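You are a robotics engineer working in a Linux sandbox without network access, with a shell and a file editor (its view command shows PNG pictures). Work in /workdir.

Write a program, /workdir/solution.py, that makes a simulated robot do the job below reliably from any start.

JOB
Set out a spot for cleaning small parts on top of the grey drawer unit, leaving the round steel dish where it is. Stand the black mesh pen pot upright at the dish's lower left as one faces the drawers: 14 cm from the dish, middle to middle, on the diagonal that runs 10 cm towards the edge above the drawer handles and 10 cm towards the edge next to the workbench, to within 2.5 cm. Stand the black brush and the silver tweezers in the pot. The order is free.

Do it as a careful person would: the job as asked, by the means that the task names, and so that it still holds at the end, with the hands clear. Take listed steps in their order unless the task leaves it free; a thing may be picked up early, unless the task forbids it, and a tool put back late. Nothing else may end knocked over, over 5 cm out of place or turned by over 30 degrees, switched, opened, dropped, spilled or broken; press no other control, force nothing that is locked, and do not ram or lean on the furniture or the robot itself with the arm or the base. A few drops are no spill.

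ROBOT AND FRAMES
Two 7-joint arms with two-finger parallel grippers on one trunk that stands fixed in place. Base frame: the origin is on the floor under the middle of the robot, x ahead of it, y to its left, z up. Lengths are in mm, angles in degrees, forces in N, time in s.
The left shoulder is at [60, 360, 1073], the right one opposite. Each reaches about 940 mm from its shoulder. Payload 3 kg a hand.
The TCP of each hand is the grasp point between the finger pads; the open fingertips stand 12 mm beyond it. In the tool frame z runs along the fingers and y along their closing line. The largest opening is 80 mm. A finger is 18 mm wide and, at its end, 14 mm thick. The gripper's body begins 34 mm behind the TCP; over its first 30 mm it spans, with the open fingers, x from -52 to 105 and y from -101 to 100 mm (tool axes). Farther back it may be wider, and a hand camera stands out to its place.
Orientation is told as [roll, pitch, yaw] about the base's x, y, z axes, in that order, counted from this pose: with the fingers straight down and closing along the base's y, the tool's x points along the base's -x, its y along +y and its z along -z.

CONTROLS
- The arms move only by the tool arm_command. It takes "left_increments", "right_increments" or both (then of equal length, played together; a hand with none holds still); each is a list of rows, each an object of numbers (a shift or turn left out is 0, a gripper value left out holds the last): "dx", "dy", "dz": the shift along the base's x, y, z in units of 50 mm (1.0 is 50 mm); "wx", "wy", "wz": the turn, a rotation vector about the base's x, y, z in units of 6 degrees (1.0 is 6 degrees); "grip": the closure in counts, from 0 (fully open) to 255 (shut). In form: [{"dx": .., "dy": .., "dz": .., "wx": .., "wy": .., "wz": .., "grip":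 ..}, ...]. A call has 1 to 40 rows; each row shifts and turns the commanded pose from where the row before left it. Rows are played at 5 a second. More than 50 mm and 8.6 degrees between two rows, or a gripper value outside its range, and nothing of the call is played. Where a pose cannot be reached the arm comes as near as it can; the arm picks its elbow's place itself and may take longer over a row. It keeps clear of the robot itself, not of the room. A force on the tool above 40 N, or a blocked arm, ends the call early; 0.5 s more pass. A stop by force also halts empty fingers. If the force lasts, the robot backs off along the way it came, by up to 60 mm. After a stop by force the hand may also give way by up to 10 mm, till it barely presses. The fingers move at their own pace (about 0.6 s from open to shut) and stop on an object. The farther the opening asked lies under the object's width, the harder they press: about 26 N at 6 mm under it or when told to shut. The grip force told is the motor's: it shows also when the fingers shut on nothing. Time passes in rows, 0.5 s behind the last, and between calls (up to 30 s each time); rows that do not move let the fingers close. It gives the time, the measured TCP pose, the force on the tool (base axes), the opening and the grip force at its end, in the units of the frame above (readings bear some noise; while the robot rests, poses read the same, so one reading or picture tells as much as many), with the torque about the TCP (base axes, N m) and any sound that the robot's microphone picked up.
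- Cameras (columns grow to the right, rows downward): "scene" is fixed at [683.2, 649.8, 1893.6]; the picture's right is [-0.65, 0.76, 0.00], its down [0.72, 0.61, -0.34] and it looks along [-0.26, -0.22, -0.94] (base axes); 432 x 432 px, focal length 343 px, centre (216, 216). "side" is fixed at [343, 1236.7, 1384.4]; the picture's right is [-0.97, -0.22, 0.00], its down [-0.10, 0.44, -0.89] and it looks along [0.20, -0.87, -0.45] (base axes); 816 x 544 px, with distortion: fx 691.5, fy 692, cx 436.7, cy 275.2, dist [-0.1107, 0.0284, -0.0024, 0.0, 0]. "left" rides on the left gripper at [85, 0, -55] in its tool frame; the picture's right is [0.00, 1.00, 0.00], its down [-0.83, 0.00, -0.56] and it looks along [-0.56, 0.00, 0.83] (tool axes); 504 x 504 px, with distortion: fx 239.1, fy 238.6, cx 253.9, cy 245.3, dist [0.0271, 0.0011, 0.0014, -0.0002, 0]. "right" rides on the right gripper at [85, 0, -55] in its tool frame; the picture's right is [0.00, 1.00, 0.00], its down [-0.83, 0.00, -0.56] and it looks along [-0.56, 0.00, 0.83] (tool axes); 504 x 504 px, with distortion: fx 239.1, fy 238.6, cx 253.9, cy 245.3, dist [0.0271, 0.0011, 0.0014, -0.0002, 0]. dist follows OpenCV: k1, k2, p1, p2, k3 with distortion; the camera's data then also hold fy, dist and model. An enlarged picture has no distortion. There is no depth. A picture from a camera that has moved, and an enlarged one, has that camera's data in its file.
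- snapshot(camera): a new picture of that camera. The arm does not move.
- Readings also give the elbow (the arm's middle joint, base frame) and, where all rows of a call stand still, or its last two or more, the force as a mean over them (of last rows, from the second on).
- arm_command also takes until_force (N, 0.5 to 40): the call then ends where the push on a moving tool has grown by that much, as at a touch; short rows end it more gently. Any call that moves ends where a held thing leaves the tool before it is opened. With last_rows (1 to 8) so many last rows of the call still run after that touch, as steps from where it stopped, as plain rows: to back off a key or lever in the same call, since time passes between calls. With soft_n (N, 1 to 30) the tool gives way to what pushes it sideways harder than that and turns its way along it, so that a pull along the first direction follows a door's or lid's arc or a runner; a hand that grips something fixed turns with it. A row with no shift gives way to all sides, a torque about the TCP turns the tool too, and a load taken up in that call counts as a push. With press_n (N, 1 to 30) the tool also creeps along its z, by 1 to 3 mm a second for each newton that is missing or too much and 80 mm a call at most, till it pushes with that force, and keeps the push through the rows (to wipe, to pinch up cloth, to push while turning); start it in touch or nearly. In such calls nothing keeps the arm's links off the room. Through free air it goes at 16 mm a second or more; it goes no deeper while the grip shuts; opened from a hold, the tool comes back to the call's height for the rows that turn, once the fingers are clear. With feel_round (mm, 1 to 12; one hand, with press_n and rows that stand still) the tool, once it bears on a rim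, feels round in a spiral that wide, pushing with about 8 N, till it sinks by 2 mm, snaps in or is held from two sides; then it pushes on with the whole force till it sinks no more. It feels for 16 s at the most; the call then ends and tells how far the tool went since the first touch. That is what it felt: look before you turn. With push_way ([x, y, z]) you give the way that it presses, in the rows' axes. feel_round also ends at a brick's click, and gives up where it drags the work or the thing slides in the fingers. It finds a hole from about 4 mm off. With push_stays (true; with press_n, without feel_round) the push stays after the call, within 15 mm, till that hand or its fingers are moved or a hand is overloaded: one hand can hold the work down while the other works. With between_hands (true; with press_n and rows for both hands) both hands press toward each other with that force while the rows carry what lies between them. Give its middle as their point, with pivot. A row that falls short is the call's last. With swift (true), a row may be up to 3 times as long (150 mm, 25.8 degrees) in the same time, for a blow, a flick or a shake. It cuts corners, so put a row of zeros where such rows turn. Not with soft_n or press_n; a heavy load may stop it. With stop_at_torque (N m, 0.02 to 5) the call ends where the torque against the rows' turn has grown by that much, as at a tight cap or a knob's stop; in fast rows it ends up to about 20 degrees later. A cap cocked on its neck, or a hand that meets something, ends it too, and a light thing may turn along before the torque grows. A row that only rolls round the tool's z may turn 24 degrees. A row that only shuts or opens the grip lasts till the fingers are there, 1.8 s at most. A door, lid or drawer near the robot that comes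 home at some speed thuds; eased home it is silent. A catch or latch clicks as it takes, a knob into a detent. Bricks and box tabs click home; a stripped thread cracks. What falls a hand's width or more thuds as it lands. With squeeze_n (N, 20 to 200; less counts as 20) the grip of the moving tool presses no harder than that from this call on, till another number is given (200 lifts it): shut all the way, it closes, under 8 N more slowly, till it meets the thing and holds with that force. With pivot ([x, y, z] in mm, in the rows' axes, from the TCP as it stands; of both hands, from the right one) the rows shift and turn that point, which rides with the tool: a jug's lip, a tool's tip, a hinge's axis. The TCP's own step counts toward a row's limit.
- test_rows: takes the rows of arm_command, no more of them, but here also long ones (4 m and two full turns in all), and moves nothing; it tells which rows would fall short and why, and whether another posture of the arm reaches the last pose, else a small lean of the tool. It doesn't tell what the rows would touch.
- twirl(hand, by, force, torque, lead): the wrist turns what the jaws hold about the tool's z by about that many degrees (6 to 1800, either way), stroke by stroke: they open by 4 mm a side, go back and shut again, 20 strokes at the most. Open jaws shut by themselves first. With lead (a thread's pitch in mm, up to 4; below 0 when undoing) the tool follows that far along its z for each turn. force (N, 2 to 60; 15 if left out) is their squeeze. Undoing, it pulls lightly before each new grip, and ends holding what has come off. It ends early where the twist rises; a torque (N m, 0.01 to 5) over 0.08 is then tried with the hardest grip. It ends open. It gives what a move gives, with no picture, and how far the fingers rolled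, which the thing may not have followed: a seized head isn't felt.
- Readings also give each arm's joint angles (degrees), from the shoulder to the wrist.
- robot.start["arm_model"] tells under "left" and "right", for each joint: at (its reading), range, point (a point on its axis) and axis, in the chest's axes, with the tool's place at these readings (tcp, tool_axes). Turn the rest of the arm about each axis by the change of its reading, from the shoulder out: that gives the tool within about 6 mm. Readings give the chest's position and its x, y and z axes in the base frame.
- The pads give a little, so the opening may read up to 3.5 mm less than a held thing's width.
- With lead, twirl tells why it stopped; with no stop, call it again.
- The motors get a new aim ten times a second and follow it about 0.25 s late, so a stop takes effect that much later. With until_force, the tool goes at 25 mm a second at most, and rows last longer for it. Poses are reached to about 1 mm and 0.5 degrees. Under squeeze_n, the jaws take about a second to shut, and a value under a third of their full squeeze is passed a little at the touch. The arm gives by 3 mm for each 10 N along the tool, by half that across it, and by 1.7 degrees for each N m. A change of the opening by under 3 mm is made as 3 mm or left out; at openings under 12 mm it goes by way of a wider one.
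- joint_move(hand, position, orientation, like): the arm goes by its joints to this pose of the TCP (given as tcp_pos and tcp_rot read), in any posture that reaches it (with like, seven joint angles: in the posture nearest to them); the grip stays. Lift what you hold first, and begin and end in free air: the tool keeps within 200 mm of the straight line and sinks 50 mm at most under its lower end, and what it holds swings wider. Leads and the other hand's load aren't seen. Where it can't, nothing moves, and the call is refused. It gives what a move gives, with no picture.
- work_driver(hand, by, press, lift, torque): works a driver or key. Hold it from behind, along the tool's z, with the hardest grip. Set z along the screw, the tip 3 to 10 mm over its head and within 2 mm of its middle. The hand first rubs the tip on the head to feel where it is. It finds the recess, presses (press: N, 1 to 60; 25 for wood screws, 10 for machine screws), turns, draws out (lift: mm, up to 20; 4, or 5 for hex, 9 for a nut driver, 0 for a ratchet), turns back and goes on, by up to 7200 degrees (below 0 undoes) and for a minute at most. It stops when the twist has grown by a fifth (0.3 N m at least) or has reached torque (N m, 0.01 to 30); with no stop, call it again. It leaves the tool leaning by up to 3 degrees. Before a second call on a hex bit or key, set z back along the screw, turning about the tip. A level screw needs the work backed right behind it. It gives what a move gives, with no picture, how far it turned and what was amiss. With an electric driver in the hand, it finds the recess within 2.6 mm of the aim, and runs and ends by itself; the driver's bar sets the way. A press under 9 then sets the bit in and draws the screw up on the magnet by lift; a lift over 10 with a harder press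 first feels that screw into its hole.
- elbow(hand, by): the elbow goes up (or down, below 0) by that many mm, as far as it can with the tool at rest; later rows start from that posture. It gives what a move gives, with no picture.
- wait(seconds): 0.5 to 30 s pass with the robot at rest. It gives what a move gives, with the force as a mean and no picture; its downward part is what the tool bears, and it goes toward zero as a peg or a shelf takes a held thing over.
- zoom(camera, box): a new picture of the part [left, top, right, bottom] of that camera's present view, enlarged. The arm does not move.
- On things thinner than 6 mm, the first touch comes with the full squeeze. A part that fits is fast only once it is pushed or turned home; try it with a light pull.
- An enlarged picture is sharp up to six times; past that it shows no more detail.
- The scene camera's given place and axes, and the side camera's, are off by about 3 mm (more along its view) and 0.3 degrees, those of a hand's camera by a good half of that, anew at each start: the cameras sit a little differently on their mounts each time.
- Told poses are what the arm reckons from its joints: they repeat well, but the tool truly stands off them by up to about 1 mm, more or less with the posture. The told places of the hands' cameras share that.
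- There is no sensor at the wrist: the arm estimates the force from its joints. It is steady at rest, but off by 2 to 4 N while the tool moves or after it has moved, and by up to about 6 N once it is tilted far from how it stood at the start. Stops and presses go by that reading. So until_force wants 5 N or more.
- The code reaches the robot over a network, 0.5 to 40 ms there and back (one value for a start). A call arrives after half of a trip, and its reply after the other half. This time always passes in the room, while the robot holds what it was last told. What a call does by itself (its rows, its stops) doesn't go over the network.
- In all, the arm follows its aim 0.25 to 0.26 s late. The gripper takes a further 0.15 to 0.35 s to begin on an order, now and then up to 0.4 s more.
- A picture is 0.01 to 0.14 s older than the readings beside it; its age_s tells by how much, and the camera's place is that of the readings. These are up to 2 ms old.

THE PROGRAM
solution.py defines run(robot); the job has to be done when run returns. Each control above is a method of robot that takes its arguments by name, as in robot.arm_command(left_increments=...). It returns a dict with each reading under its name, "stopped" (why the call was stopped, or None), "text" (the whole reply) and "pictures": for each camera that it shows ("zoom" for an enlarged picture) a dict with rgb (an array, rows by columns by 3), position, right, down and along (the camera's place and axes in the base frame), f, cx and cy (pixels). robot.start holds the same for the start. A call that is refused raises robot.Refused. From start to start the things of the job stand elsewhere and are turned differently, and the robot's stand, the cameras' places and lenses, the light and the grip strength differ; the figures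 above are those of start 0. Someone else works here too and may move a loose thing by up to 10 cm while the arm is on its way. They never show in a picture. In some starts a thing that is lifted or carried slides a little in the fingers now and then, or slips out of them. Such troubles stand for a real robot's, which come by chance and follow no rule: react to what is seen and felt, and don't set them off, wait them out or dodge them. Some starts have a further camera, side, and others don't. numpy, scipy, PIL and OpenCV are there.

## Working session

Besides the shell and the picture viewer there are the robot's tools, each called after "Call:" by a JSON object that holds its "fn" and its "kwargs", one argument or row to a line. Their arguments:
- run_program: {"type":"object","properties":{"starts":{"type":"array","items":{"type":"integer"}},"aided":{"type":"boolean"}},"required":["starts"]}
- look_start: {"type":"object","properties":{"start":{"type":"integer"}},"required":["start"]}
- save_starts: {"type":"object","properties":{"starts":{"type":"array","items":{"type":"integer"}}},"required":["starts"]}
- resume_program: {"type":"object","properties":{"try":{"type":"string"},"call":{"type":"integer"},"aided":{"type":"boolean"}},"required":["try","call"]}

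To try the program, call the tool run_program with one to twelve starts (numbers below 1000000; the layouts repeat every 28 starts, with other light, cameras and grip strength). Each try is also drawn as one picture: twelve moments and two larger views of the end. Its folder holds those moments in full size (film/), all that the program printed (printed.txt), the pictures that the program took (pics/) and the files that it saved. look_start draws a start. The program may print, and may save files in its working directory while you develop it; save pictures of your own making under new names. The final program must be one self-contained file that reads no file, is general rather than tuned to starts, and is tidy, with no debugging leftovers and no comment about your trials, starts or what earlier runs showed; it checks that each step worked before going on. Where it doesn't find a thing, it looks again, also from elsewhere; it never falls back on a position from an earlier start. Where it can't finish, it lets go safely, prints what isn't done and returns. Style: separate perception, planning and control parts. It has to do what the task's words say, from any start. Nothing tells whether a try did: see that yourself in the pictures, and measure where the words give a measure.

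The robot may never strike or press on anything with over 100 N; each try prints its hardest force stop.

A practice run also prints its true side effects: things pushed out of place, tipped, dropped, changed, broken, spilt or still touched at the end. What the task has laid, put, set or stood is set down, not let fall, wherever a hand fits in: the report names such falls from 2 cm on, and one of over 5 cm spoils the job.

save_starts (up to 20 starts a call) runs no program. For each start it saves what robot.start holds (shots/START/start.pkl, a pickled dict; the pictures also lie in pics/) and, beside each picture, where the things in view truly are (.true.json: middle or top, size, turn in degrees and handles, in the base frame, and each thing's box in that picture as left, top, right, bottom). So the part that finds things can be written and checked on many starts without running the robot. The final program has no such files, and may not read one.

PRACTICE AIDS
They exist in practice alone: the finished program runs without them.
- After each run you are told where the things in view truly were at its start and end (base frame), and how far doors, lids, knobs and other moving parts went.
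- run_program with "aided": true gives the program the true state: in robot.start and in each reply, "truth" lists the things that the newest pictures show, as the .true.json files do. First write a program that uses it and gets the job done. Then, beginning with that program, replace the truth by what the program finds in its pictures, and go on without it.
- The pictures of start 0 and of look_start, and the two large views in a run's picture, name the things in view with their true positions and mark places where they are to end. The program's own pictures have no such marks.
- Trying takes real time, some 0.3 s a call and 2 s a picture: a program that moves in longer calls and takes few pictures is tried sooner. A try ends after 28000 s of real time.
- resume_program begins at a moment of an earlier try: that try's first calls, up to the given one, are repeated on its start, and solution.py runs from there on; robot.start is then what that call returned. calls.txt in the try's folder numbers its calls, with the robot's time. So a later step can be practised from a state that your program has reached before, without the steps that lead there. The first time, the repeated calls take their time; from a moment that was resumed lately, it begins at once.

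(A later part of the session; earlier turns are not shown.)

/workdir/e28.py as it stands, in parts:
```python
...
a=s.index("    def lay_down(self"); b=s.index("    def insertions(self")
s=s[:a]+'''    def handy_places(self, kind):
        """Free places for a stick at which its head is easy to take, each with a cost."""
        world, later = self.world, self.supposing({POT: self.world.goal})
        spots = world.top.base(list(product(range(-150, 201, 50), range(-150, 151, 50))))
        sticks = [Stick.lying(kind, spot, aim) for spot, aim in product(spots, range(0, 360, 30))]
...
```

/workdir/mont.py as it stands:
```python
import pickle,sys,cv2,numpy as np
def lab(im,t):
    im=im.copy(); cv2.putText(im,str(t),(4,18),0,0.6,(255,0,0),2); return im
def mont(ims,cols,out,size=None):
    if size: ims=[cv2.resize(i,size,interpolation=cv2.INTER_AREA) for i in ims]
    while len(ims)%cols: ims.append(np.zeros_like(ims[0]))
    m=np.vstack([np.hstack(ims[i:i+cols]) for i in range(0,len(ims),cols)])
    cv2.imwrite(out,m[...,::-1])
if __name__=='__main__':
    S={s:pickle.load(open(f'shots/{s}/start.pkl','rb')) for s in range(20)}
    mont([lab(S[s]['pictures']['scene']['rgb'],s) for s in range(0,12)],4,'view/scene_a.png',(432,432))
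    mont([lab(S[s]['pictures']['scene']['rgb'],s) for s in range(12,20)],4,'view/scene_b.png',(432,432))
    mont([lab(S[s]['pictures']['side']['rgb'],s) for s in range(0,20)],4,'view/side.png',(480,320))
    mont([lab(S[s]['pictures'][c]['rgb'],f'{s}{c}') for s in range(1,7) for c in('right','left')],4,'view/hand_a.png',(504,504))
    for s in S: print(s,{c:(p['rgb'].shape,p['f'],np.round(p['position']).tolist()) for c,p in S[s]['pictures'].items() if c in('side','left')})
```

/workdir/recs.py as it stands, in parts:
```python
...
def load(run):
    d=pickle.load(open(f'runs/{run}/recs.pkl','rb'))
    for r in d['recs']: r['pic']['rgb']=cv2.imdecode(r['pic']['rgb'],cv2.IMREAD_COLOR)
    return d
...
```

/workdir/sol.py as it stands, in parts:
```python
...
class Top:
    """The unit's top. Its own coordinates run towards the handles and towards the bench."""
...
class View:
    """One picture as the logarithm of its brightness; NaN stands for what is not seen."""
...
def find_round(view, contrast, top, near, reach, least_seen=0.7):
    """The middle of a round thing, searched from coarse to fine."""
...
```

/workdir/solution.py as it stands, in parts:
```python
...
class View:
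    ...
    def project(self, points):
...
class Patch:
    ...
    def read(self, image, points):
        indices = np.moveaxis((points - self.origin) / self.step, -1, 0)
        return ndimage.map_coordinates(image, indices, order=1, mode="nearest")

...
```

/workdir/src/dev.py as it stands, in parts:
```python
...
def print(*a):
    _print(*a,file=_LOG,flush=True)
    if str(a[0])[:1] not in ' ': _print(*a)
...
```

View /workdir/runs/037_start21/film.png

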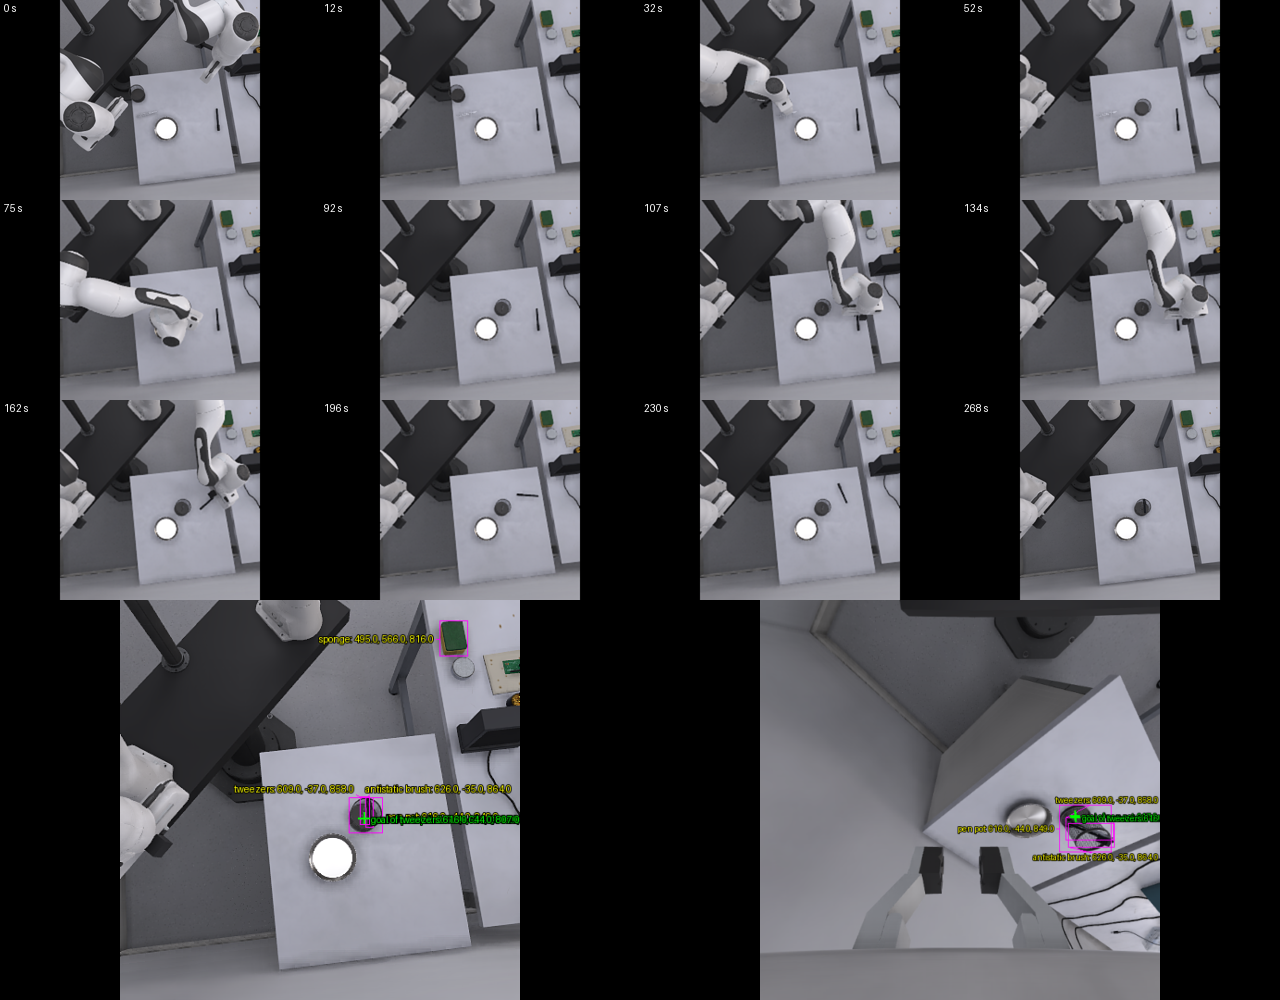

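```bash
cd /workdir && ls runs/037_start21 runs/037_start21/film; ls runs/037_start21/pics | tail -5; python - <<'E'
import cv2,glob,numpy as np
from mont import mont,lab
ims=[]
for s in (20,21,22,23,24,25,26,27,129,130,131,141):
    im=cv2.imread(f'runs/037_start{s}/film.png')[600:1000,120:520]
    ims.append(lab(im.copy(),str(s)))
mont(ims,4,'view/a.png')
E
```

```text
runs/037_start21:
calls.txt
film
film.png
pics
printed.txt
solution.py

runs/037_start21/film:
00_0s.png
01_12s.png
02_32s.png
03_52s.png
04_75s.png
05_92s.png
06_107s.png
07_134s.png
08_162s.png
09_196s.png
10_230s.png
11_268s.png
231_zoom.png
232_zoom.json
232_zoom.png
233_zoom.json
233_zoom.png
```

Call:
{"fn": "save_starts", "kwargs": {
  "starts": [21,49,77]
}}

```text
shots/21: start.pkl, pics/000_scene.true.json, pics/000_right.true.json, pics/000_left.true.json, pics/000_side.true.json
shots/49: start.pkl, pics/000_scene.true.json, pics/000_right.true.json, pics/000_left.true.json, pics/000_side.true.json
shots/77: start.pkl, pics/000_scene.true.json, pics/000_right.true.json, pics/000_left.true.json, pics/000_side.true.json
```

```bash
cd /workdir && grep -h -i -o '"[^"]*dish[^}]*' shots/{21,49,77}/pics/*.true.json | cut -c1-200 | head; python - <<'E'
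import json,glob,pickle,numpy as np,sol
for s in (21,49,77):
    for f in glob.glob(f'shots/{s}/pics/*.true.json'):
        t=json.load(open(f)); t=t if isinstance(t,list) else t.get('things',t)
        for x in (t if isinstance(t,list) else t.items()):
            if 'dish' in str(x): print(f,str(x)[:160])
st=pickle.load(open('shots/21/start.pkl','rb'))
v=sol.View(st['pictures']['scene']); top=sol.Top(np.array([658.,-106]),135.)
print(sol.find_round(v,sol.dish_contrast,top,np.array([616.,-180]),60))
E
```

```text
"steel parts dish", "centre": [617.0, -185.0, 815.0], "size": [130.0, 127.0, 30.0], "yaw": 135.0, "tilt": 0, "foot_top_z": [800.0, 830.0], "box": [12, 145, 95, 214]
"steel parts dish", "centre": [617.0, -185.0, 815.0], "size": [130.0, 127.0, 30.0], "yaw": 135.0, "tilt": 0, "foot_top_z": [800.0, 830.0], "box": [281, 208, 357, 270]
"steel parts dish", "centre": [617.0, -185.0, 815.0], "size": [130.0, 127.0, 30.0], "yaw": 135.0, "tilt": 0, "foot_top_z": [800.0, 830.0], "box": [157, 222, 204, 268]
"steel parts dish", "centre": [617.0, -185.0, 815.0], "size": [130.0, 127.0, 30.0], "yaw": 135.0, "tilt": 0, "foot_top_z": [800.0, 830.0], "box": [383, 340, 470, 381]
"steel parts dish", "centre": [617.0, -185.0, 815.0], "size": [130.0, 127.0, 30.0], "yaw": 135.0, "tilt": 0, "foot_top_z": [800.0, 830.0], "box": [46, 171, 126, 237]
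"steel parts dish", "centre": [617.0, -185.0, 815.0], "size": [130.0, 127.0, 30.0], "yaw": 135.0, "tilt": 0, "foot_top_z": [800.0, 830.0], "box": [320, 144, 396, 215]
"steel parts dish", "centre": [617.0, -185.0, 815.0], "size": [130.0, 127.0, 30.0], "yaw": 135.0, "tilt": 0, "foot_top_z": [800.0, 830.0], "box": [245, 240, 290, 285]
"steel parts dish", "centre": [617.0, -185.0, 815.0], "size": [130.0, 127.0, 30.0], "yaw": 135.0, "tilt": 0, "foot_top_z": [800.0, 830.0], "box": [333, 329, 414, 378]
shots/49/pics/000_side.true.json {'name': 'steel parts dish', 'centre': [617.0, -185.0, 815.0], 'size': [130.0, 127.0, 30.0], 'yaw': 135.0, 'tilt': 0, 'foot_top_z': [800.0, 830.0], 'box': [383,
shots/49/pics/000_scene.true.json {'name': 'steel parts dish', 'centre': [617.0, -185.0, 815.0], 'size': [130.0, 127.0, 30.0], 'yaw': 135.0, 'tilt': 0, 'foot_top_z': [800.0, 830.0], 'box': [157,
shots/49/pics/000_right.true.json {'name': 'steel parts dish', 'centre': [617.0, -185.0, 815.0], 'size': [130.0, 127.0, 30.0], 'yaw': 135.0, 'tilt': 0, 'foot_top_z': [800.0, 830.0], 'box': [281,
shots/49/pics/000_left.true.json {'name': 'steel parts dish', 'centre': [617.0, -185.0, 815.0], 'size': [130.0, 127.0, 30.0], 'yaw': 135.0, 'tilt': 0, 'foot_top_z': [800.0, 830.0], 'box': [12, 
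shots/77/pics/000_side.true.json {'name': 'steel parts dish', 'centre': [617.0, -185.0, 815.0], 'size': [130.0, 127.0, 30.0], 'yaw': 135.0, 'tilt': 0, 'foot_top_z': [800.0, 830.0], 'box': [333,
shots/77/pics/000_scene.true.json {'name': 'steel parts dish', 'centre': [617.0, -185.0, 815.0], 'size': [130.0, 127.0, 30.0], 'yaw': 135.0, 'tilt': 0, 'foot_top_z': [800.0, 830.0], 'box': [245,
shots/77/pics/000_right.true.json {'name': 'steel parts dish', 'centre': [617.0, -185.0, 815.0], 'size': [130.0, 127.0, 30.0], 'yaw': 135.0, 'tilt': 0, 'foot_top_z': [800.0, 830.0], 'box': [320,
shots/77/pics/000_left.true.json {'name': 'steel parts dish', 'centre': [617.0, -185.0, 815.0], 'size': [130.0, 127.0, 30.0], 'yaw': 135.0, 'tilt': 0, 'foot_top_z': [800.0, 830.0], 'box': [46, 
Find(place=array([ 614.5, -185.5]), score=np.float64(0.8532242245144315))
```

View /workdir/view/a.png

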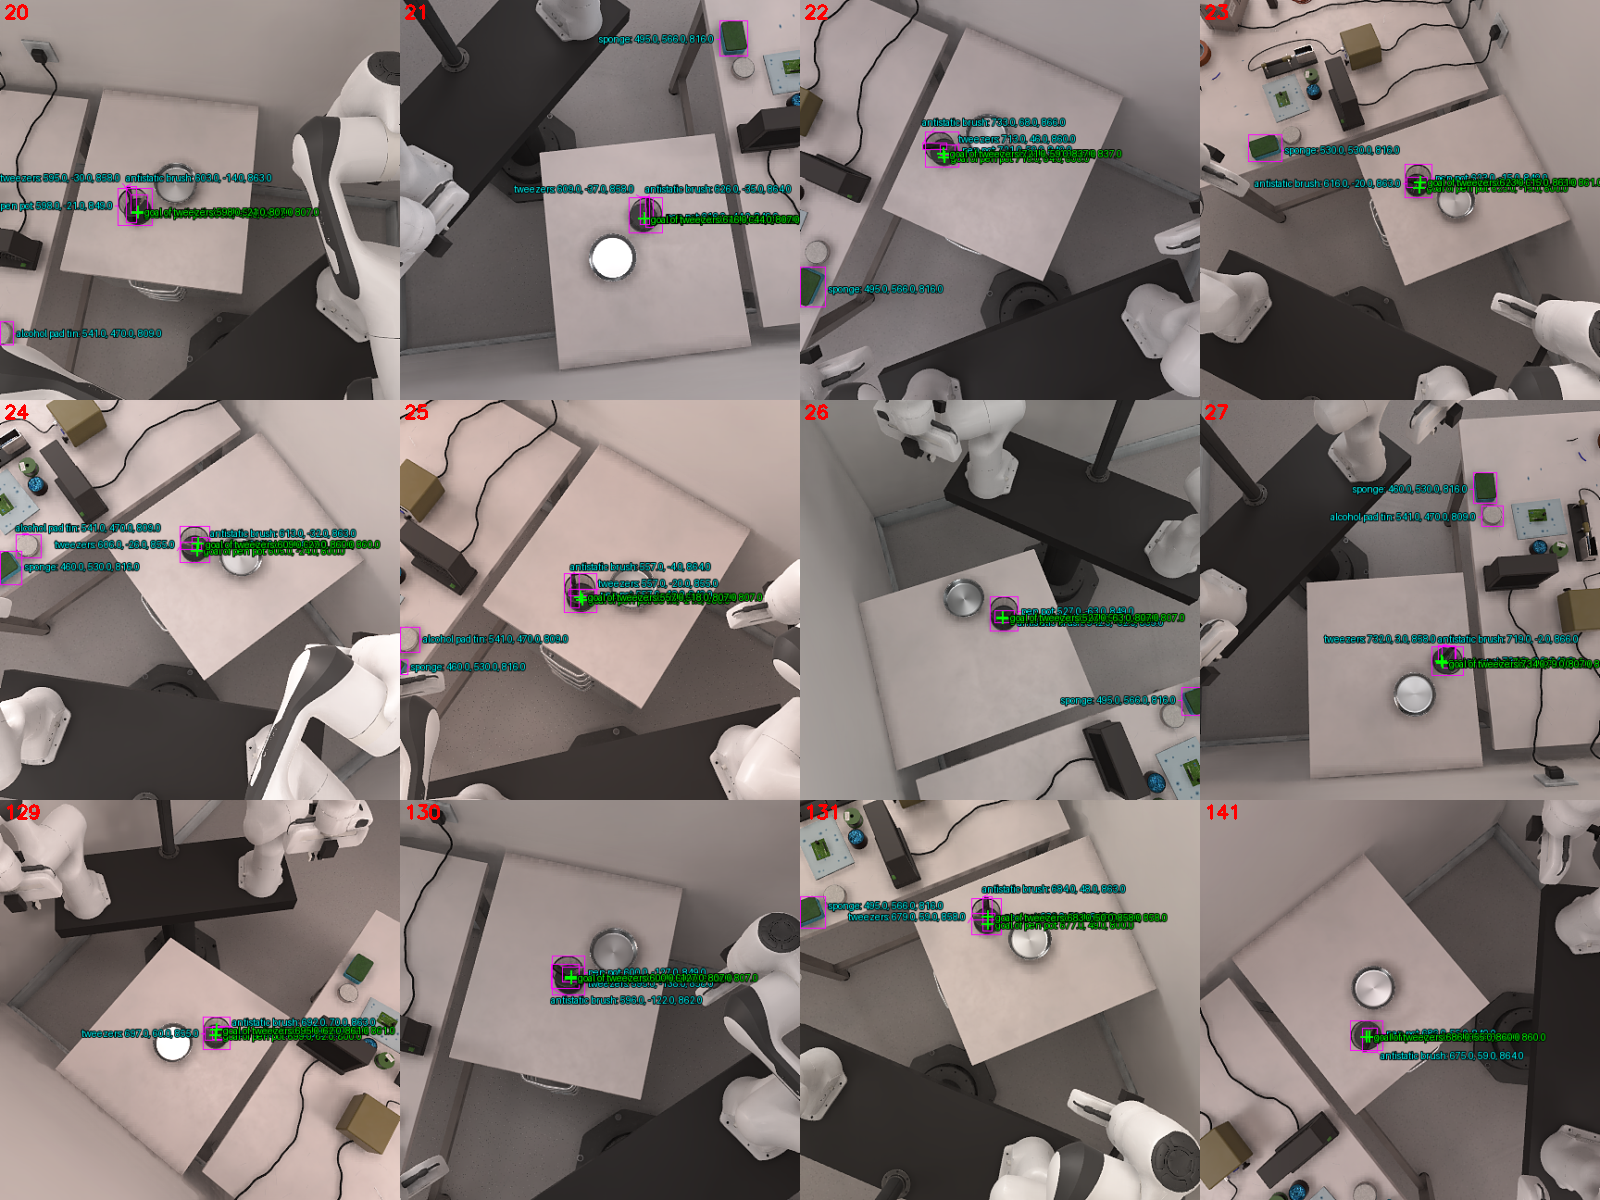

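Call:
{"fn": "run_program", "kwargs": {
  "starts": [48,50,51,52,53,54,55,105,142,143,144,145]
}}

```text
start 48: the program ran to its end; ended at 178 s after 145 calls; force stops 0; side effects: none; picture: runs/039_start48/film.png
truly, at the start (base frame, mm): pen pot middle [327.0, -115.0, 849.0], turned -180.0 degrees; top of the drawer unit top [622.0, -141.0, 800.0], turned 135.0 degrees; antistatic brush middle [854.0, -249.0, 809.0], turned 4.0 degrees; tweezers middle [412.0, -14.0, 803.0], turned 32.0 degrees; steel parts dish middle [596.0, -159.0, 815.0], turned 135.0 degrees
truly, at the end (base frame, mm): pen pot middle [596.0, -18.0, 849.0], turned 179.0 degrees; top of the drawer unit top [622.0, -141.0, 800.0], turned 135.0 degrees; antistatic brush middle [598.0, -17.0, 863.0], turned -62.0 degrees; tweezers middle [584.0, -23.0, 859.0], turned 43.0 degrees; sponge middle [460.0, 530.0, 816.0]; alcohol pad tin middle [541.0, 470.0, 809.0], turned -135.0 degrees
truly, parts that move: top drawer slides from 0 (shut) to 475 (open) mm: 0 at the start, 0 to 0 on the way, 0 at the end; second drawer slides from 0 (shut) to 475 (open) mm: 0 at the start, 0 to 0 on the way, 0 at the end; third drawer slides from 0 (shut) to 475 (open) mm: 0 at the start, 0 to 0 on the way, 0 at the end
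Setback: the place of the tweezers has changed

start 50: the program ran to its end; ended at 253 s after 211 calls; force stops 0; side effects: none; picture: runs/039_start50/film.png
truly, at the start (base frame, mm): pen pot middle [542.0, -40.0, 849.0], turned -61.0 degrees; top of the drawer unit top [658.0, -106.0, 800.0], turned 135.0 degrees; antistatic brush middle [792.0, -263.0, 809.0], turned -117.0 degrees; tweezers middle [432.0, 17.0, 803.0], turned 83.0 degrees; extractor fan middle [759.0, 372.0, 896.0], turned to -0.0 degrees (shut 0.0, open 360.0); fume extractor middle [757.0, 375.0, 890.0], turned -135.0 degrees; extractor key middle [693.0, 356.0, 828.0], slid to -0.0 (shut 0.0, open 2.0)
truly, at the end (base frame, mm): pen pot middle [719.0, 69.0, 849.0], turned -65.0 degrees; top of the drawer unit top [658.0, -106.0, 800.0], turned 135.0 degrees; antistatic brush middle [722.0, 72.0, 860.0], turned 22.0 degrees; tweezers middle [703.0, 59.0, 862.0], turned 36.0 degrees; sponge middle [495.0, 566.0, 816.0]
truly, parts that move: extractor fan turns from 0 (shut) to 360 (open) degrees: -0 at the start, -0 to -0 on the way, -0 at the end; extractor key slides from 0 (shut) to 2 (open) mm: -0 at the start, -0 to -0 on the way, -0 at the end; top drawer slides from 0 (shut) to 475 (open) mm: 0 at the start, 0 to 0 on the way, 0 at the end; second drawer slides from 0 (shut) to 475 (open) mm: 0 at the start, 0 to 0 on the way, 0 at the end; third drawer slides from 0 (shut) to 475 (open) mm: 0 at the start, 0 to 0 on the way, 0 at the end
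Setback: the left hand did not arrive (stopped in row 4 (left hand): the held thing left the tool; the commanded pose is now the measured one)
Setback: the left hand did not arrive (stopped in row 7 (left hand): the held thing left the tool; the commanded pose is now the measured one)
Setback: the fingers do not hold the tweezers
Setback: the right hand did not arrive (stopped in row 3 (right hand): the held thing left the tool; the commanded pose is now the measured one)
Setback: the right hand did not arrive (stopped in row 11 (right hand): the held thing left the tool; the commanded pose is now the measured one)

start 51: the program ran to its end; ended at 188 s after 150 calls; force stops 0; side effects: none; picture: runs/039_start51/film.png
truly, at the start (base frame, mm): pen pot middle [380.0, -134.0, 849.0], turned -41.0 degrees; top of the drawer unit top [693.0, -141.0, 800.0], turned 135.0 degrees; antistatic brush middle [873.0, -200.0, 809.0], turned -41.0 degrees; tweezers middle [664.0, 147.0, 803.0], turned 40.0 degrees; extractor fan middle [795.0, 337.0, 896.0], turned to -0.0 degrees (shut 0.0, open 360.0); fume extractor middle [792.0, 339.0, 890.0], turned -135.0 degrees; extractor key middle [728.0, 321.0, 828.0], slid to -0.0 (shut 0.0, open 2.0); steel parts dish middle [623.0, -156.0, 815.0], turned 135.0 degrees
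truly, at the end (base frame, mm): pen pot middle [617.0, -16.0, 849.0], turned -35.0 degrees; top of the drawer unit top [693.0, -141.0, 800.0], turned 135.0 degrees; antistatic brush middle [616.0, -29.0, 863.0], turned 3.0 degrees; tweezers middle [627.0, -17.0, 859.0], turned 174.0 degrees; sponge middle [530.0, 530.0, 816.0]
truly, parts that move: extractor fan turns from 0 (shut) to 360 (open) degrees: -0 at the start, -0 to -0 on the way, -0 at the end; extractor key slides from 0 (shut) to 2 (open) mm: -0 at the start, -0 to -0 on the way, -0 at the end; top drawer slides from 0 (shut) to 475 (open) mm: 0 at the start, 0 to 0 on the way, 0 at the end; second drawer slides from 0 (shut) to 475 (open) mm: 0 at the start, 0 to 0 on the way, 0 at the end; third drawer slides from 0 (shut) to 475 (open) mm: 0 at the start, 0 to 0 on the way, 0 at the end; temperature dial turns from 0 (shut) to 250 (open) degrees: 0 at the start, 0 to 0 on the way, 0 at the end

start 52: the program ran to its end; ended at 192 s after 147 calls; force stops 0; side effects: none; picture: runs/039_start52/film.png
truly, at the start (base frame, mm): pen pot middle [348.0, -164.0, 849.0], turned -128.0 degrees; top of the drawer unit top [622.0, -141.0, 800.0], turned 135.0 degrees; antistatic brush middle [702.0, 47.0, 809.0], turned -86.0 degrees; tweezers middle [356.0, -6.0, 803.0], turned -137.0 degrees; steel parts dish middle [605.0, -165.0, 815.0], turned 135.0 degrees; extractor fan middle [724.0, 337.0, 896.0], turned to -0.0 degrees (shut 0.0, open 360.0); fume extractor middle [721.0, 339.0, 890.0], turned -135.0 degrees; extractor key middle [658.0, 321.0, 828.0], slid to -0.0 (shut 0.0, open 2.0)
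truly, at the end (base frame, mm): pen pot middle [610.0, -27.0, 849.0], turned -126.0 degrees; top of the drawer unit top [622.0, -141.0, 800.0], turned 135.0 degrees; antistatic brush middle [618.0, -30.0, 863.0], turned -107.0 degrees; tweezers middle [608.0, -16.0, 859.0], turned -75.0 degrees; sponge middle [460.0, 530.0, 816.0]; alcohol pad tin middle [541.0, 470.0, 809.0], turned -135.0 degrees
truly, parts that move: extractor fan turns from 0 (shut) to 360 (open) degrees: -0 at the start, -0 to -0 on the way, -0 at the end; extractor key slides from 0 (shut) to 2 (open) mm: -0 at the start, -0 to -0 on the way, -0 at the end; top drawer slides from 0 (shut) to 475 (open) mm: 0 at the start, 0 to 0 on the way, 0 at the end; second drawer slides from 0 (shut) to 475 (open) mm: 0 at the start, 0 to 0 on the way, 0 at the end; third drawer slides from 0 (shut) to 475 (open) mm: 0 at the start, 0 to 0 on the way, 0 at the end; temperature dial turns from 0 (shut) to 250 (open) degrees: 0 at the start, 0 to 0 on the way, 0 at the end
Setback: the right hand did not arrive (stopped in row 3 (right hand): the held thing left the tool; the commanded pose is now the measured one)
Setback: the left hand did not arrive (stopped in row 19 (left hand): the held thing left the tool; the commanded pose is now the measured one)

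start 53: the program ran to its end; ended at 190 s after 148 calls; force stops 0; side effects: none; picture: runs/039_start53/film.png
truly, at the start (base frame, mm): pen pot middle [356.0, -185.0, 849.0], turned 35.0 degrees; top of the drawer unit top [622.0, -141.0, 800.0], turned 135.0 degrees; antistatic brush middle [747.0, -60.0, 809.0], turned -68.0 degrees; tweezers middle [550.0, 141.0, 803.0], turned -130.0 degrees; fume extractor middle [721.0, 339.0, 890.0], turned -135.0 degrees; extractor key middle [658.0, 321.0, 828.0], slid to -0.0 (shut 0.0, open 2.0); steel parts dish middle [551.0, -162.0, 815.0], turned 135.0 degrees
truly, at the end (base frame, mm): pen pot middle [554.0, -15.0, 849.0], turned 32.0 degrees; top of the drawer unit top [622.0, -141.0, 800.0], turned 135.0 degrees; antistatic brush middle [561.0, -15.0, 862.0], turned -93.0 degrees; tweezers middle [547.0, -4.0, 859.0], turned -62.0 degrees; sponge middle [460.0, 530.0, 816.0]; alcohol pad tin middle [541.0, 470.0, 809.0], turned -135.0 degrees
truly, parts that move: extractor key slides from 0 (shut) to 2 (open) mm: -0 at the start, -0 to -0 on the way, -0 at the end; top drawer slides from 0 (shut) to 475 (open) mm: 0 at the start, 0 to 0 on the way, 0 at the end; second drawer slides from 0 (shut) to 475 (open) mm: 0 at the start, 0 to 0 on the way, 0 at the end
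Setback: the right hand did not arrive (stopped in row 9 (right hand): the held thing left the tool; the commanded pose is now the measured one)

start 54: the program ran to its end; ended at 177 s after 140 calls; force stops 0; side effects: none; picture: runs/039_start54/film.png
truly, at the start (base frame, mm): pen pot middle [392.0, -115.0, 849.0], turned -119.0 degrees; top of the drawer unit top [658.0, -106.0, 800.0], turned 135.0 degrees; antistatic brush middle [749.0, -37.0, 809.0], turned -30.0 degrees; tweezers middle [425.0, 29.0, 803.0], turned -127.0 degrees; steel parts dish middle [529.0, -202.0, 815.0], turned 135.0 degrees; extractor fan middle [759.0, 372.0, 896.0], turned to -0.0 degrees (shut 0.0, open 360.0); fume extractor middle [757.0, 375.0, 890.0], turned -135.0 degrees; extractor key middle [693.0, 356.0, 828.0], slid to -0.0 (shut 0.0, open 2.0)
truly, at the end (base frame, mm): pen pot middle [528.0, -60.0, 849.0], turned -117.0 degrees; top of the drawer unit top [658.0, -106.0, 800.0], turned 135.0 degrees; antistatic brush middle [523.0, -52.0, 863.0], turned -150.0 degrees; tweezers middle [530.0, -60.0, 855.0], turned -178.0 degrees; steel parts dish middle [529.0, -202.0, 815.0], turned 135.0 degrees; sponge middle [495.0, 566.0, 816.0]
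truly, parts that move: extractor fan turns from 0 (shut) to 360 (open) degrees: -0 at the start, -0 to -0 on the way, -0 at the end; extractor key slides from 0 (shut) to 2 (open) mm: -0 at the start, -0 to -0 on the way, -0 at the end; top drawer slides from 0 (shut) to 475 (open) mm: 0 at the start, 0 to 0 on the way, 0 at the end; second drawer slides from 0 (shut) to 475 (open) mm: 0 at the start, 0 to 0 on the way, 0 at the end; third drawer slides from 0 (shut) to 475 (open) mm: 0 at the start, 0 to 0 on the way, 0 at the end
Setback: the place of the tweezers has changed

start 55: the program ran to its end; ended at 315 s after 246 calls; force stops 0; side effects: none; picture: runs/039_start55/film.png
truly, at the start (base frame, mm): pen pot middle [467.0, -74.0, 849.0], turned -128.0 degrees; top of the drawer unit top [622.0, -141.0, 800.0], turned 135.0 degrees; antistatic brush middle [571.0, 142.0, 809.0], turned 74.0 degrees; tweezers middle [320.0, -54.0, 803.0], turned -124.0 degrees; extractor fan middle [724.0, 337.0, 896.0], turned to -0.0 degrees (shut 0.0, open 360.0); fume extractor middle [721.0, 339.0, 890.0], turned -135.0 degrees; extractor key middle [658.0, 321.0, 828.0], slid to -0.0 (shut 0.0, open 2.0); steel parts dish middle [728.0, -148.0, 815.0], turned 135.0 degrees
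truly, at the end (base frame, mm): pen pot middle [728.0, -5.0, 849.0], turned -165.0 degrees; top of the drawer unit top [622.0, -141.0, 800.0], turned 135.0 degrees; antistatic brush middle [730.0, -18.0, 864.0], turned 7.0 degrees; tweezers middle [730.0, -2.0, 855.0], turned -70.0 degrees; sponge middle [460.0, 530.0, 816.0]; alcohol pad tin middle [541.0, 470.0, 809.0], turned -135.0 degrees
truly, parts that move: extractor fan turns from 0 (shut) to 360 (open) degrees: -0 at the start, -0 to -0 on the way, -0 at the end; extractor key slides from 0 (shut) to 2 (open) mm: -0 at the start, -0 to -0 on the way, -0 at the end; top drawer slides from 0 (shut) to 475 (open) mm: 0 at the start, 0 to 0 on the way, 0 at the end; second drawer slides from 0 (shut) to 475 (open) mm: 0 at the start, 0 to 0 on the way, 0 at the end; third drawer slides from 0 (shut) to 475 (open) mm: 0 at the start, 0 to 0 on the way, 0 at the end; temperature dial turns from 0 (shut) to 250 (open) degrees: 0 at the start, 0 to 0 on the way, 0 at the end
Setback: the left hand did not arrive (stopped in row 4 (left hand): the held thing left the tool; the commanded pose is now the measured one)
Setback: the brush has turned in the fingers
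Setback: the left hand did not arrive (stopped in row 4 (left hand): the held thing left the tool; the commanded pose is now the measured one)
Setback: the left hand did not arrive (stopped in row 16 (left hand): the held thing left the tool; the commanded pose is now the measured one)
Setback: the right hand did not arrive (stopped in row 8 (right hand): the held thing left the tool; the commanded pose is now the measured one)

start 105: the program ran to its end; ended at 213 s after 160 calls; force stops 0; side effects: none; picture: runs/039_start105/film.png
truly, at the start (base frame, mm): pen pot middle [375.0, -136.0, 849.0], turned 24.0 degrees; top of the drawer unit top [658.0, -106.0, 800.0], turned 135.0 degrees; antistatic brush middle [811.0, 35.0, 809.0], turned -50.0 degrees; tweezers middle [479.0, -188.0, 803.0], turned -128.0 degrees; extractor fan middle [759.0, 372.0, 896.0], turned to -0.0 degrees (shut 0.0, open 360.0); steel parts dish middle [617.0, -185.0, 815.0], turned 135.0 degrees; fume extractor middle [757.0, 375.0, 890.0], turned -135.0 degrees; extractor key middle [693.0, 356.0, 828.0], slid to -0.0 (shut 0.0, open 2.0)
truly, at the end (base frame, mm): pen pot middle [619.0, -44.0, 849.0], turned 26.0 degrees; top of the drawer unit top [658.0, -106.0, 800.0], turned 135.0 degrees; antistatic brush middle [623.0, -39.0, 862.0], turned 151.0 degrees; tweezers middle [615.0, -47.0, 855.0], turned -31.0 degrees
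truly, parts that move: extractor fan turns from 0 (shut) to 360 (open) degrees: -0 at the start, -0 to -0 on the way, -0 at the end; extractor key slides from 0 (shut) to 2 (open) mm: -0 at the start, -0 to -0 on the way, -0 at the end; top drawer slides from 0 (shut) to 475 (open) mm: 0 at the start, 0 to 0 on the way, 0 at the end; second drawer slides from 0 (shut) to 475 (open) mm: 0 at the start, 0 to 0 on the way, 0 at the end; third drawer slides from 0 (shut) to 475 (open) mm: 0 at the start, 0 to 0 on the way, 0 at the end
Setback: the place of the tweezers has changed

start 142: the program ran to its end; ended at 157 s after 129 calls; force stops 0; side effects: none; picture: runs/039_start142/film.png
truly, at the start (base frame, mm): pen pot middle [422.0, -165.0, 849.0], turned 130.0 degrees; top of the drawer unit top [658.0, -106.0, 800.0], turned 135.0 degrees; antistatic brush middle [777.0, -211.0, 809.0], turned 91.0 degrees; tweezers middle [486.0, -260.0, 803.0], turned -76.0 degrees; fume extractor middle [757.0, 375.0, 890.0], turned -135.0 degrees; extractor key middle [693.0, 356.0, 828.0], slid to -0.0 (shut 0.0, open 2.0); steel parts dish middle [643.0, -136.0, 815.0], turned 135.0 degrees
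truly, at the end (base frame, mm): pen pot middle [649.0, 3.0, 849.0], turned 132.0 degrees; top of the drawer unit top [658.0, -106.0, 800.0], turned 135.0 degrees; antistatic brush middle [661.0, -5.0, 864.0], turned 10.0 degrees; tweezers middle [663.0, 11.0, 860.0], turned -148.0 degrees; sponge middle [495.0, 566.0, 816.0]
truly, parts that move: extractor key slides from 0 (shut) to 2 (open) mm: -0 at the start, -0 to -0 on the way, -0 at the end; top drawer slides from 0 (shut) to 475 (open) mm: 0 at the start, 0 to 0 on the way, 0 at the end; second drawer slides from 0 (shut) to 475 (open) mm: 0 at the start, 0 to 0 on the way, 0 at the end; extractor fan turns from 0 (shut) to 360 (open) degrees: -0 at the start, -0 to -0 on the way, -0 at the end; third drawer slides from 0 (shut) to 475 (open) mm: 0 at the start, 0 to 0 on the way, 0 at the end
Setback: the right hand did not arrive (stopped in row 7 (right hand): the held thing left the tool; the commanded pose is now the measured one)

start 143: the program ran to its end; ended at 171 s after 139 calls; force stops 0; side effects: none; picture: runs/039_start143/film.png
truly, at the start (base frame, mm): pen pot middle [407.0, -4.0, 849.0], turned -140.0 degrees; top of the drawer unit top [658.0, -106.0, 800.0], turned 135.0 degrees; antistatic brush middle [650.0, 137.0, 809.0], turned -171.0 degrees; tweezers middle [328.0, -68.0, 803.0], turned 155.0 degrees; extractor fan middle [759.0, 372.0, 896.0], turned to -0.0 degrees (shut 0.0, open 360.0); fume extractor middle [757.0, 375.0, 890.0], turned -135.0 degrees; extractor key middle [693.0, 356.0, 828.0], slid to -0.0 (shut 0.0, open 2.0); steel parts dish middle [585.0, -144.0, 815.0], turned 135.0 degrees; alcohol pad tin middle [576.0, 506.0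, 809.0], turned -135.0 degrees; sponge middle [495.0, 566.0, 816.0]
truly, at the end (base frame, mm): pen pot middle [587.0, -3.0, 849.0], turned -141.0 degrees; top of the drawer unit top [658.0, -106.0, 800.0], turned 135.0 degrees; antistatic brush middle [579.0, -4.0, 863.0], turned 91.0 degrees; tweezers middle [588.0, -5.0, 855.0], turned 98.0 degrees; sponge middle [495.0, 566.0, 816.0]
truly, parts that move: extractor fan turns from 0 (shut) to 360 (open) degrees: -0 at the start, -0 to -0 on the way, -0 at the end; extractor key slides from 0 (shut) to 2 (open) mm: -0 at the start, -0 to -0 on the way, -0 at the end; top drawer slides from 0 (shut) to 475 (open) mm: 0 at the start, 0 to 0 on the way, 0 at the end; second drawer slides from 0 (shut) to 475 (open) mm: 0 at the start, 0 to 0 on the way, 0 at the end; third drawer slides from 0 (shut) to 475 (open) mm: 0 at the start, 0 to 0 on the way, 0 at the end; temperature dial turns from 0 (shut) to 250 (open) degrees: 0 at the start, 0 to 0 on the way, 0 at the end
Setback: the place of the tweezers has changed

start 144: the program ran to its end; ended at 209 s after 159 calls; force stops 0; side effects: none; picture: runs/039_start144/film.png
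truly, at the start (base frame, mm): pen pot middle [429.0, -224.0, 849.0], turned -13.0 degrees; top of the drawer unit top [658.0, -177.0, 800.0], turned 135.0 degrees; antistatic brush middle [748.0, 4.0, 809.0], turned -139.0 degrees; tweezers middle [645.0, 41.0, 803.0], turned 170.0 degrees; extractor fan middle [759.0, 301.0, 896.0], turned to -0.0 degrees (shut 0.0, open 360.0); fume extractor middle [757.0, 304.0, 890.0], turned -135.0 degrees; extractor key middle [693.0, 286.0, 828.0], slid to -0.0 (shut 0.0, open 2.0)
truly, at the end (base frame, mm): pen pot middle [670.0, -124.0, 849.0], turned -11.0 degrees; top of the drawer unit top [658.0, -177.0, 800.0], turned 135.0 degrees; antistatic brush middle [680.0, -121.0, 864.0], turned 103.0 degrees; tweezers middle [669.0, -139.0, 859.0], turned 67.0 degrees; sponge middle [495.0, 495.0, 816.0]; alcohol pad tin middle [576.0, 435.0, 809.0], turned -135.0 degrees
truly, parts that move: extractor fan turns from 0 (shut) to 360 (open) degrees: -0 at the start, -0 to -0 on the way, -0 at the end; extractor key slides from 0 (shut) to 2 (open) mm: -0 at the start, -0 to -0 on the way, -0 at the end; top drawer slides from 0 (shut) to 475 (open) mm: 0 at the start, 0 to 0 on the way, 0 at the end; second drawer slides from 0 (shut) to 475 (open) mm: 0 at the start, 0 to 0 on the way, 0 at the end; third drawer slides from 0 (shut) to 475 (open) mm: 0 at the start, 0 to 0 on the way, 0 at the end; temperature dial turns from 0 (shut) to 250 (open) degrees: 0 at the start, 0 to 0 on the way, 0 at the end
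Setback: the place of the tweezers has changed

start 145: the program ran to its end; ended at 175 s after 137 calls; force stops 0; side effects: none; picture: runs/039_start145/film.png
truly, at the start (base frame, mm): pen pot middle [462.0, -34.0, 849.0], turned -40.0 degrees; top of the drawer unit top [658.0, -106.0, 800.0], turned 135.0 degrees; antistatic brush middle [713.0, 135.0, 809.0], turned 156.0 degrees; tweezers middle [557.0, 84.0, 803.0], turned 63.0 degrees; extractor fan middle [759.0, 372.0, 896.0], turned to -0.0 degrees (shut 0.0, open 360.0); fume extractor middle [757.0, 375.0, 890.0], turned -135.0 degrees; extractor key middle [693.0, 356.0, 828.0], slid to -0.0 (shut 0.0, open 2.0); steel parts dish middle [653.0, -181.0, 815.0], turned 135.0 degrees; alcohol pad tin middle [576.0, 506.0, 809.0], turned -135.0 degrees
truly, at the end (base frame, mm): pen pot middle [656.0, -39.0, 849.0], turned -40.0 degrees; top of the drawer unit top [658.0, -106.0, 800.0], turned 135.0 degrees; antistatic brush middle [661.0, -26.0, 866.0], turned 123.0 degrees; tweezers middle [654.0, -51.0, 859.0], turned 90.0 degrees
truly, parts that move: extractor fan turns from 0 (shut) to 360 (open) degrees: -0 at the start, -0 to -0 on the way, -0 at the end; extractor key slides from 0 (shut) to 2 (open) mm: -0 at the start, -0 to -0 on the way, -0 at the end; top drawer slides from 0 (shut) to 475 (open) mm: 0 at the start, 0 to 0 on the way, 0 at the end; second drawer slides from 0 (shut) to 475 (open) mm: 0 at the start, 0 to 0 on the way, 0 at the end; third drawer slides from 0 (shut) to 475 (open) mm: 0 at the start, 0 to 0 on the way, 0 at the end
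Setback: the left hand did not arrive (stopped in row 3 (left hand): the held thing left the tool; the commanded pose is now the measured one)
Setback: there is no room for the fingers at the tweezers
```

```bash
cd /workdir && grep -h -o '"steel parts dish", "centre": [^]]*]' shots/4/pics/*.true.json | head -1; cmp solution.py runs/039_start55/solution.py && cmp solution.py runs/037_start20/solution.py && echo same; cat runs/037_*/printed.txt runs/039_*/printed.txt | cut -c1-200 | sed 's/.*left the tool.*/SLIP/' | sort | uniq -c; grep -l "left the tool" runs/037_*/printed.txt runs/039_*/printed.txt | wc -l
cat > t76.py <<'E'
import cv2,glob,json,numpy as np,sol,os
from mont import mont,lab
P={20:(598,-21),21:(616,-44),22:(721,59),23:(623,-15),24:(609,-27),25:(557,-18),26:(527,-63),27:(734,-9),129:(695,62),130:(600,-127),131:(683,50),141:(686,55),48:(596,-18),50:(719,69),51:(617,-16),52:(610,-27),53:(554,-15),54:(528,-60),55:(728,-5),105:(619,-44),142:(649,3),143:(587,-3),144:(670,-124),145:(656,-39)}
ims=[]
for s,p in P.items():
    d=glob.glob(f'runs/03[79]_start{s}')[0]; best=None
    for f in sorted(glob.glob(d+'/pics/*_zoom.json'))[-11:]:
        j=json.load(open(f)); im=cv2.imread(f[:-5]+'.png'); j['rgb']=im
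        v=sol.View(j); c=v.project(np.array([*p,875.])); r=np.linalg.norm(v.project(np.array([p[0]+70,p[1],875.]))-c)
        if r<c[0]<im.shape[1]-r and r<c[1]<im.shape[0]-r and (best is None or r>best[0]): best=(r,c,im)
    r,c,im=best; x,y,r=int(c[0]),int(c[1]),int(r)
    t=cv2.resize(im[y-r:y+r,x-r:x+r],(250,250),interpolation=cv2.INTER_CUBIC)
    ims.append(lab(np.ascontiguousarray(((t/255)**0.7*255).astype(np.uint8)[...,::-1]),str(s)))
mont(ims,6,'view/a.png')
E
python t76.py; grep -n "snapshot" runs/039_start55/calls.txt | tr '\n' ' ' | cut -c1-900; ls runs/039_start55/pics | grep -v "zoom\|json" | tr '\n' ' ' | cut -c1-1800
```

```text
"steel parts dish", "centre": [670.0, -262.0, 815.0]
same
     19 SLIP
      1 Setback: the brush has turned in the fingers
      1 Setback: the fingers do not hold the tweezers
      5 Setback: the place of the brush has changed
      5 Setback: the place of the tweezers has changed
      1 Setback: there is no room for the fingers at the tweezers
10
5:5 6.2 s snapshot 6:6 6.2 s snapshot 7:7 6.3 s snapshot 17:17 15.5 s snapshot 26:26 25.0 s snapshot 28:28 26.0 s snapshot 30:30 30.1 s snapshot 49:49 52.4 s snapshot 51:51 54.1 s snapshot 53:53 57.4 s snapshot 58:58 67.4 s snapshot 60:60 68.3 s snapshot 81:81 105.3 s snapshot 83:83 106.6 s snapshot 85:85 109.5 s snapshot 100:100 130.1 s snapshot 102:102 131.3 s snapshot 104:104 134.2 s snapshot 119:119 150.8 s snapshot 121:121 152.1 s snapshot 123:123 154.9 s snapshot 128:128 165.3 s snapshot 140:140 186.1 s snapshot 142:142 187.4 s snapshot 144:144 190.3 s snapshot 159:159 207.7 s snapshot 161:161 209.0 s snapshot 163:163 212.1 s snapshot 179:179 233.0 s snapshot 181:181 234.3 s snapshot 183:183 237.2 s snapshot 198:198 260.5 s snapshot 200:200 261.8 s snapshot 202:202 264.9 s snapshot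 218:218 284.4 s snapshot 220:220 285.7 s snapshot 222:222 288.8 s snapshot 227:227 299.0 s snapshot 2
000_left.png 000_right.png 000_scene.png 000_side.png 006_scene.png 007_left.png 008_right.png 019_right.png 030_right.png 032_right.png 035_right.png 058_right.png 060_right.png 062_right.png 069_right.png 071_right.png 097_left.png 100_left.png 102_left.png 120_left.png 122_left.png 125_left.png 141_left.png 143_left.png 146_left.png 152_left.png 166_left.png 168_left.png 170_left.png 187_left.png 189_left.png 191_left.png 209_right.png 211_right.png 213_right.png 230_right.png 232_right.png 234_right.png 251_left.png 253_left.png 255_left.png 261_left.png 263_left.png 
```

View /workdir/view/a.png

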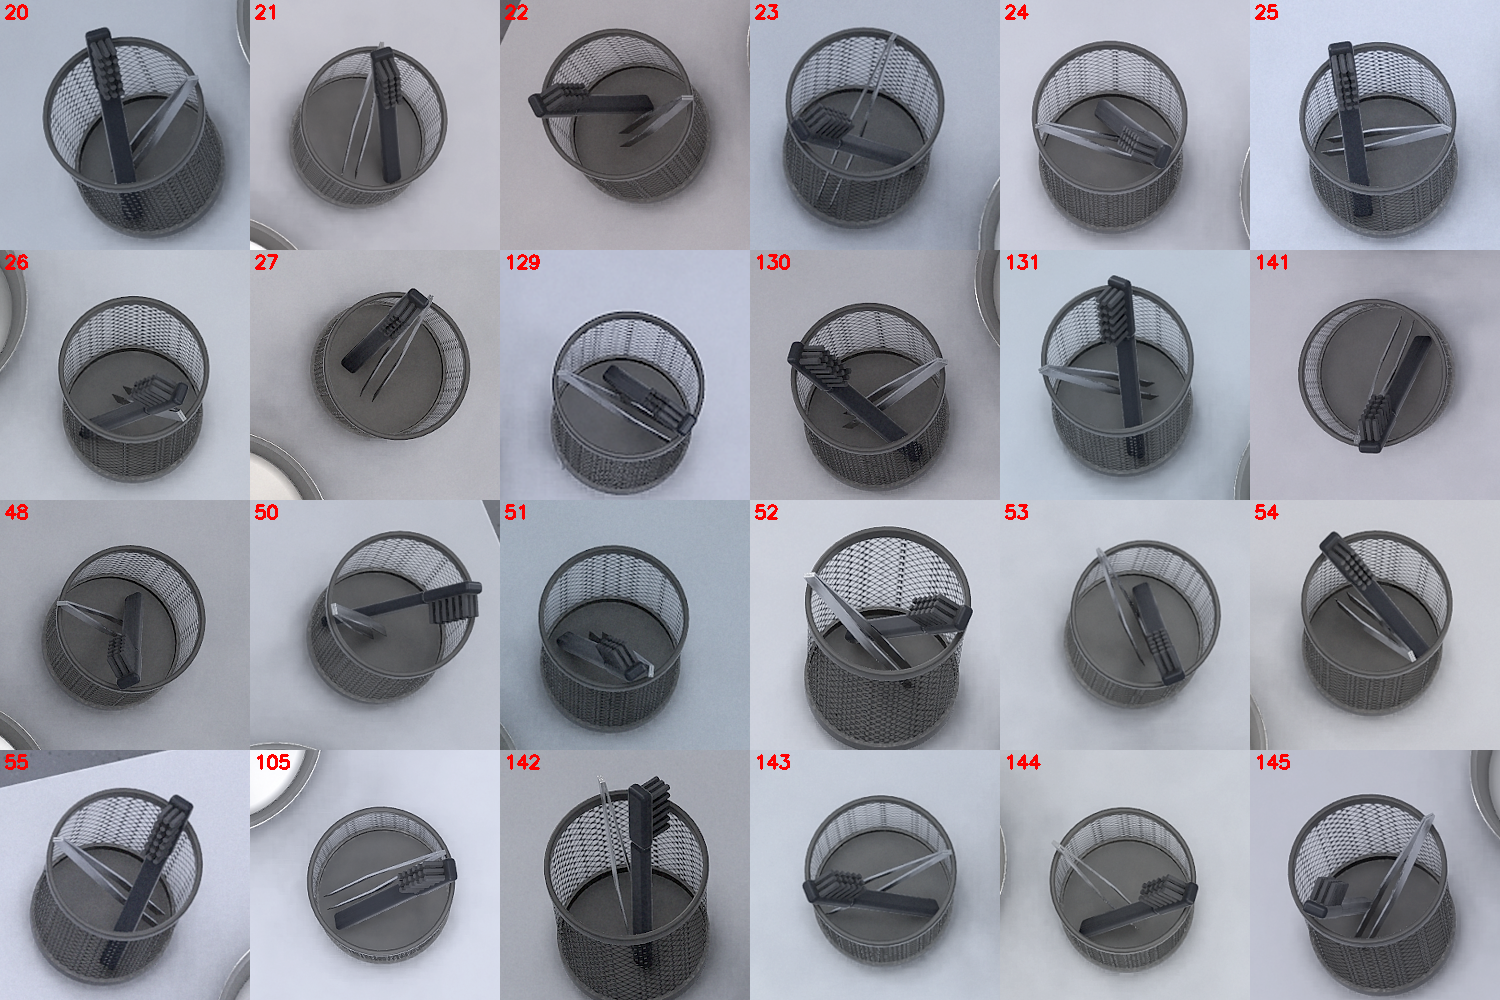

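```bash
cd /workdir && python - <<'E'
import cv2,numpy as np
cv2.imwrite('view/a.png',np.hstack([cv2.imread(f'runs/039_start55/pics/{n}_left.png') for n in ('146','152','261')]))
E
python -c "import ast;ast.parse(open('solution.py').read())"; tail -4 solution.py; grep -c "pickle\|log.txt" solution.py
```

```text
def run(robot):
    Job(robot).run()
0
```

View /workdir/view/a.png

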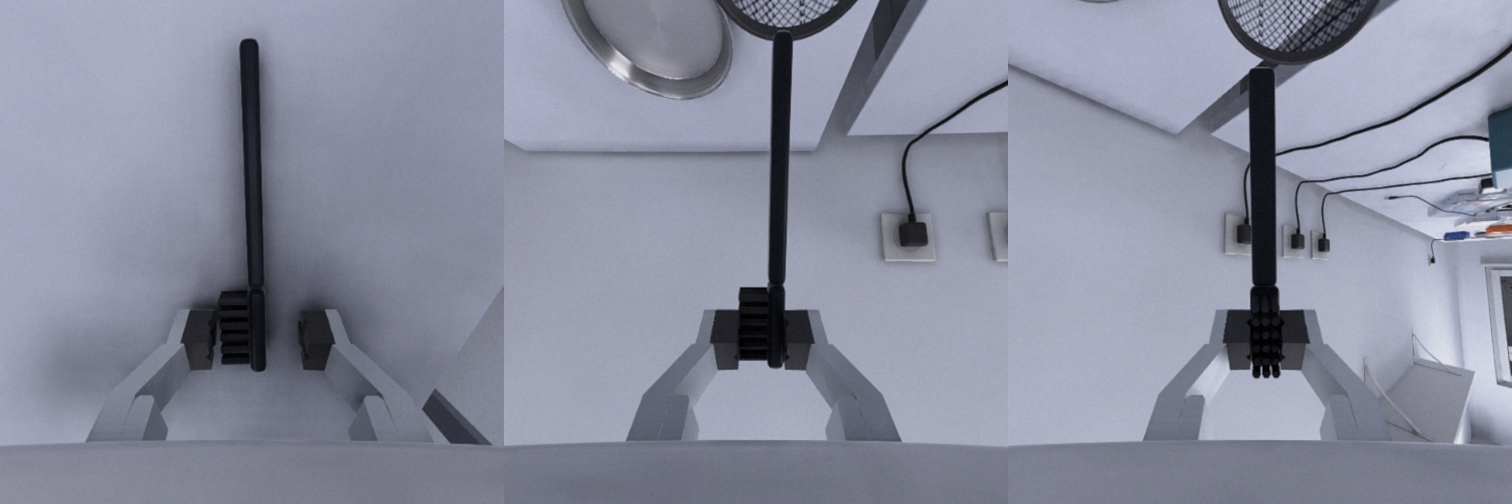

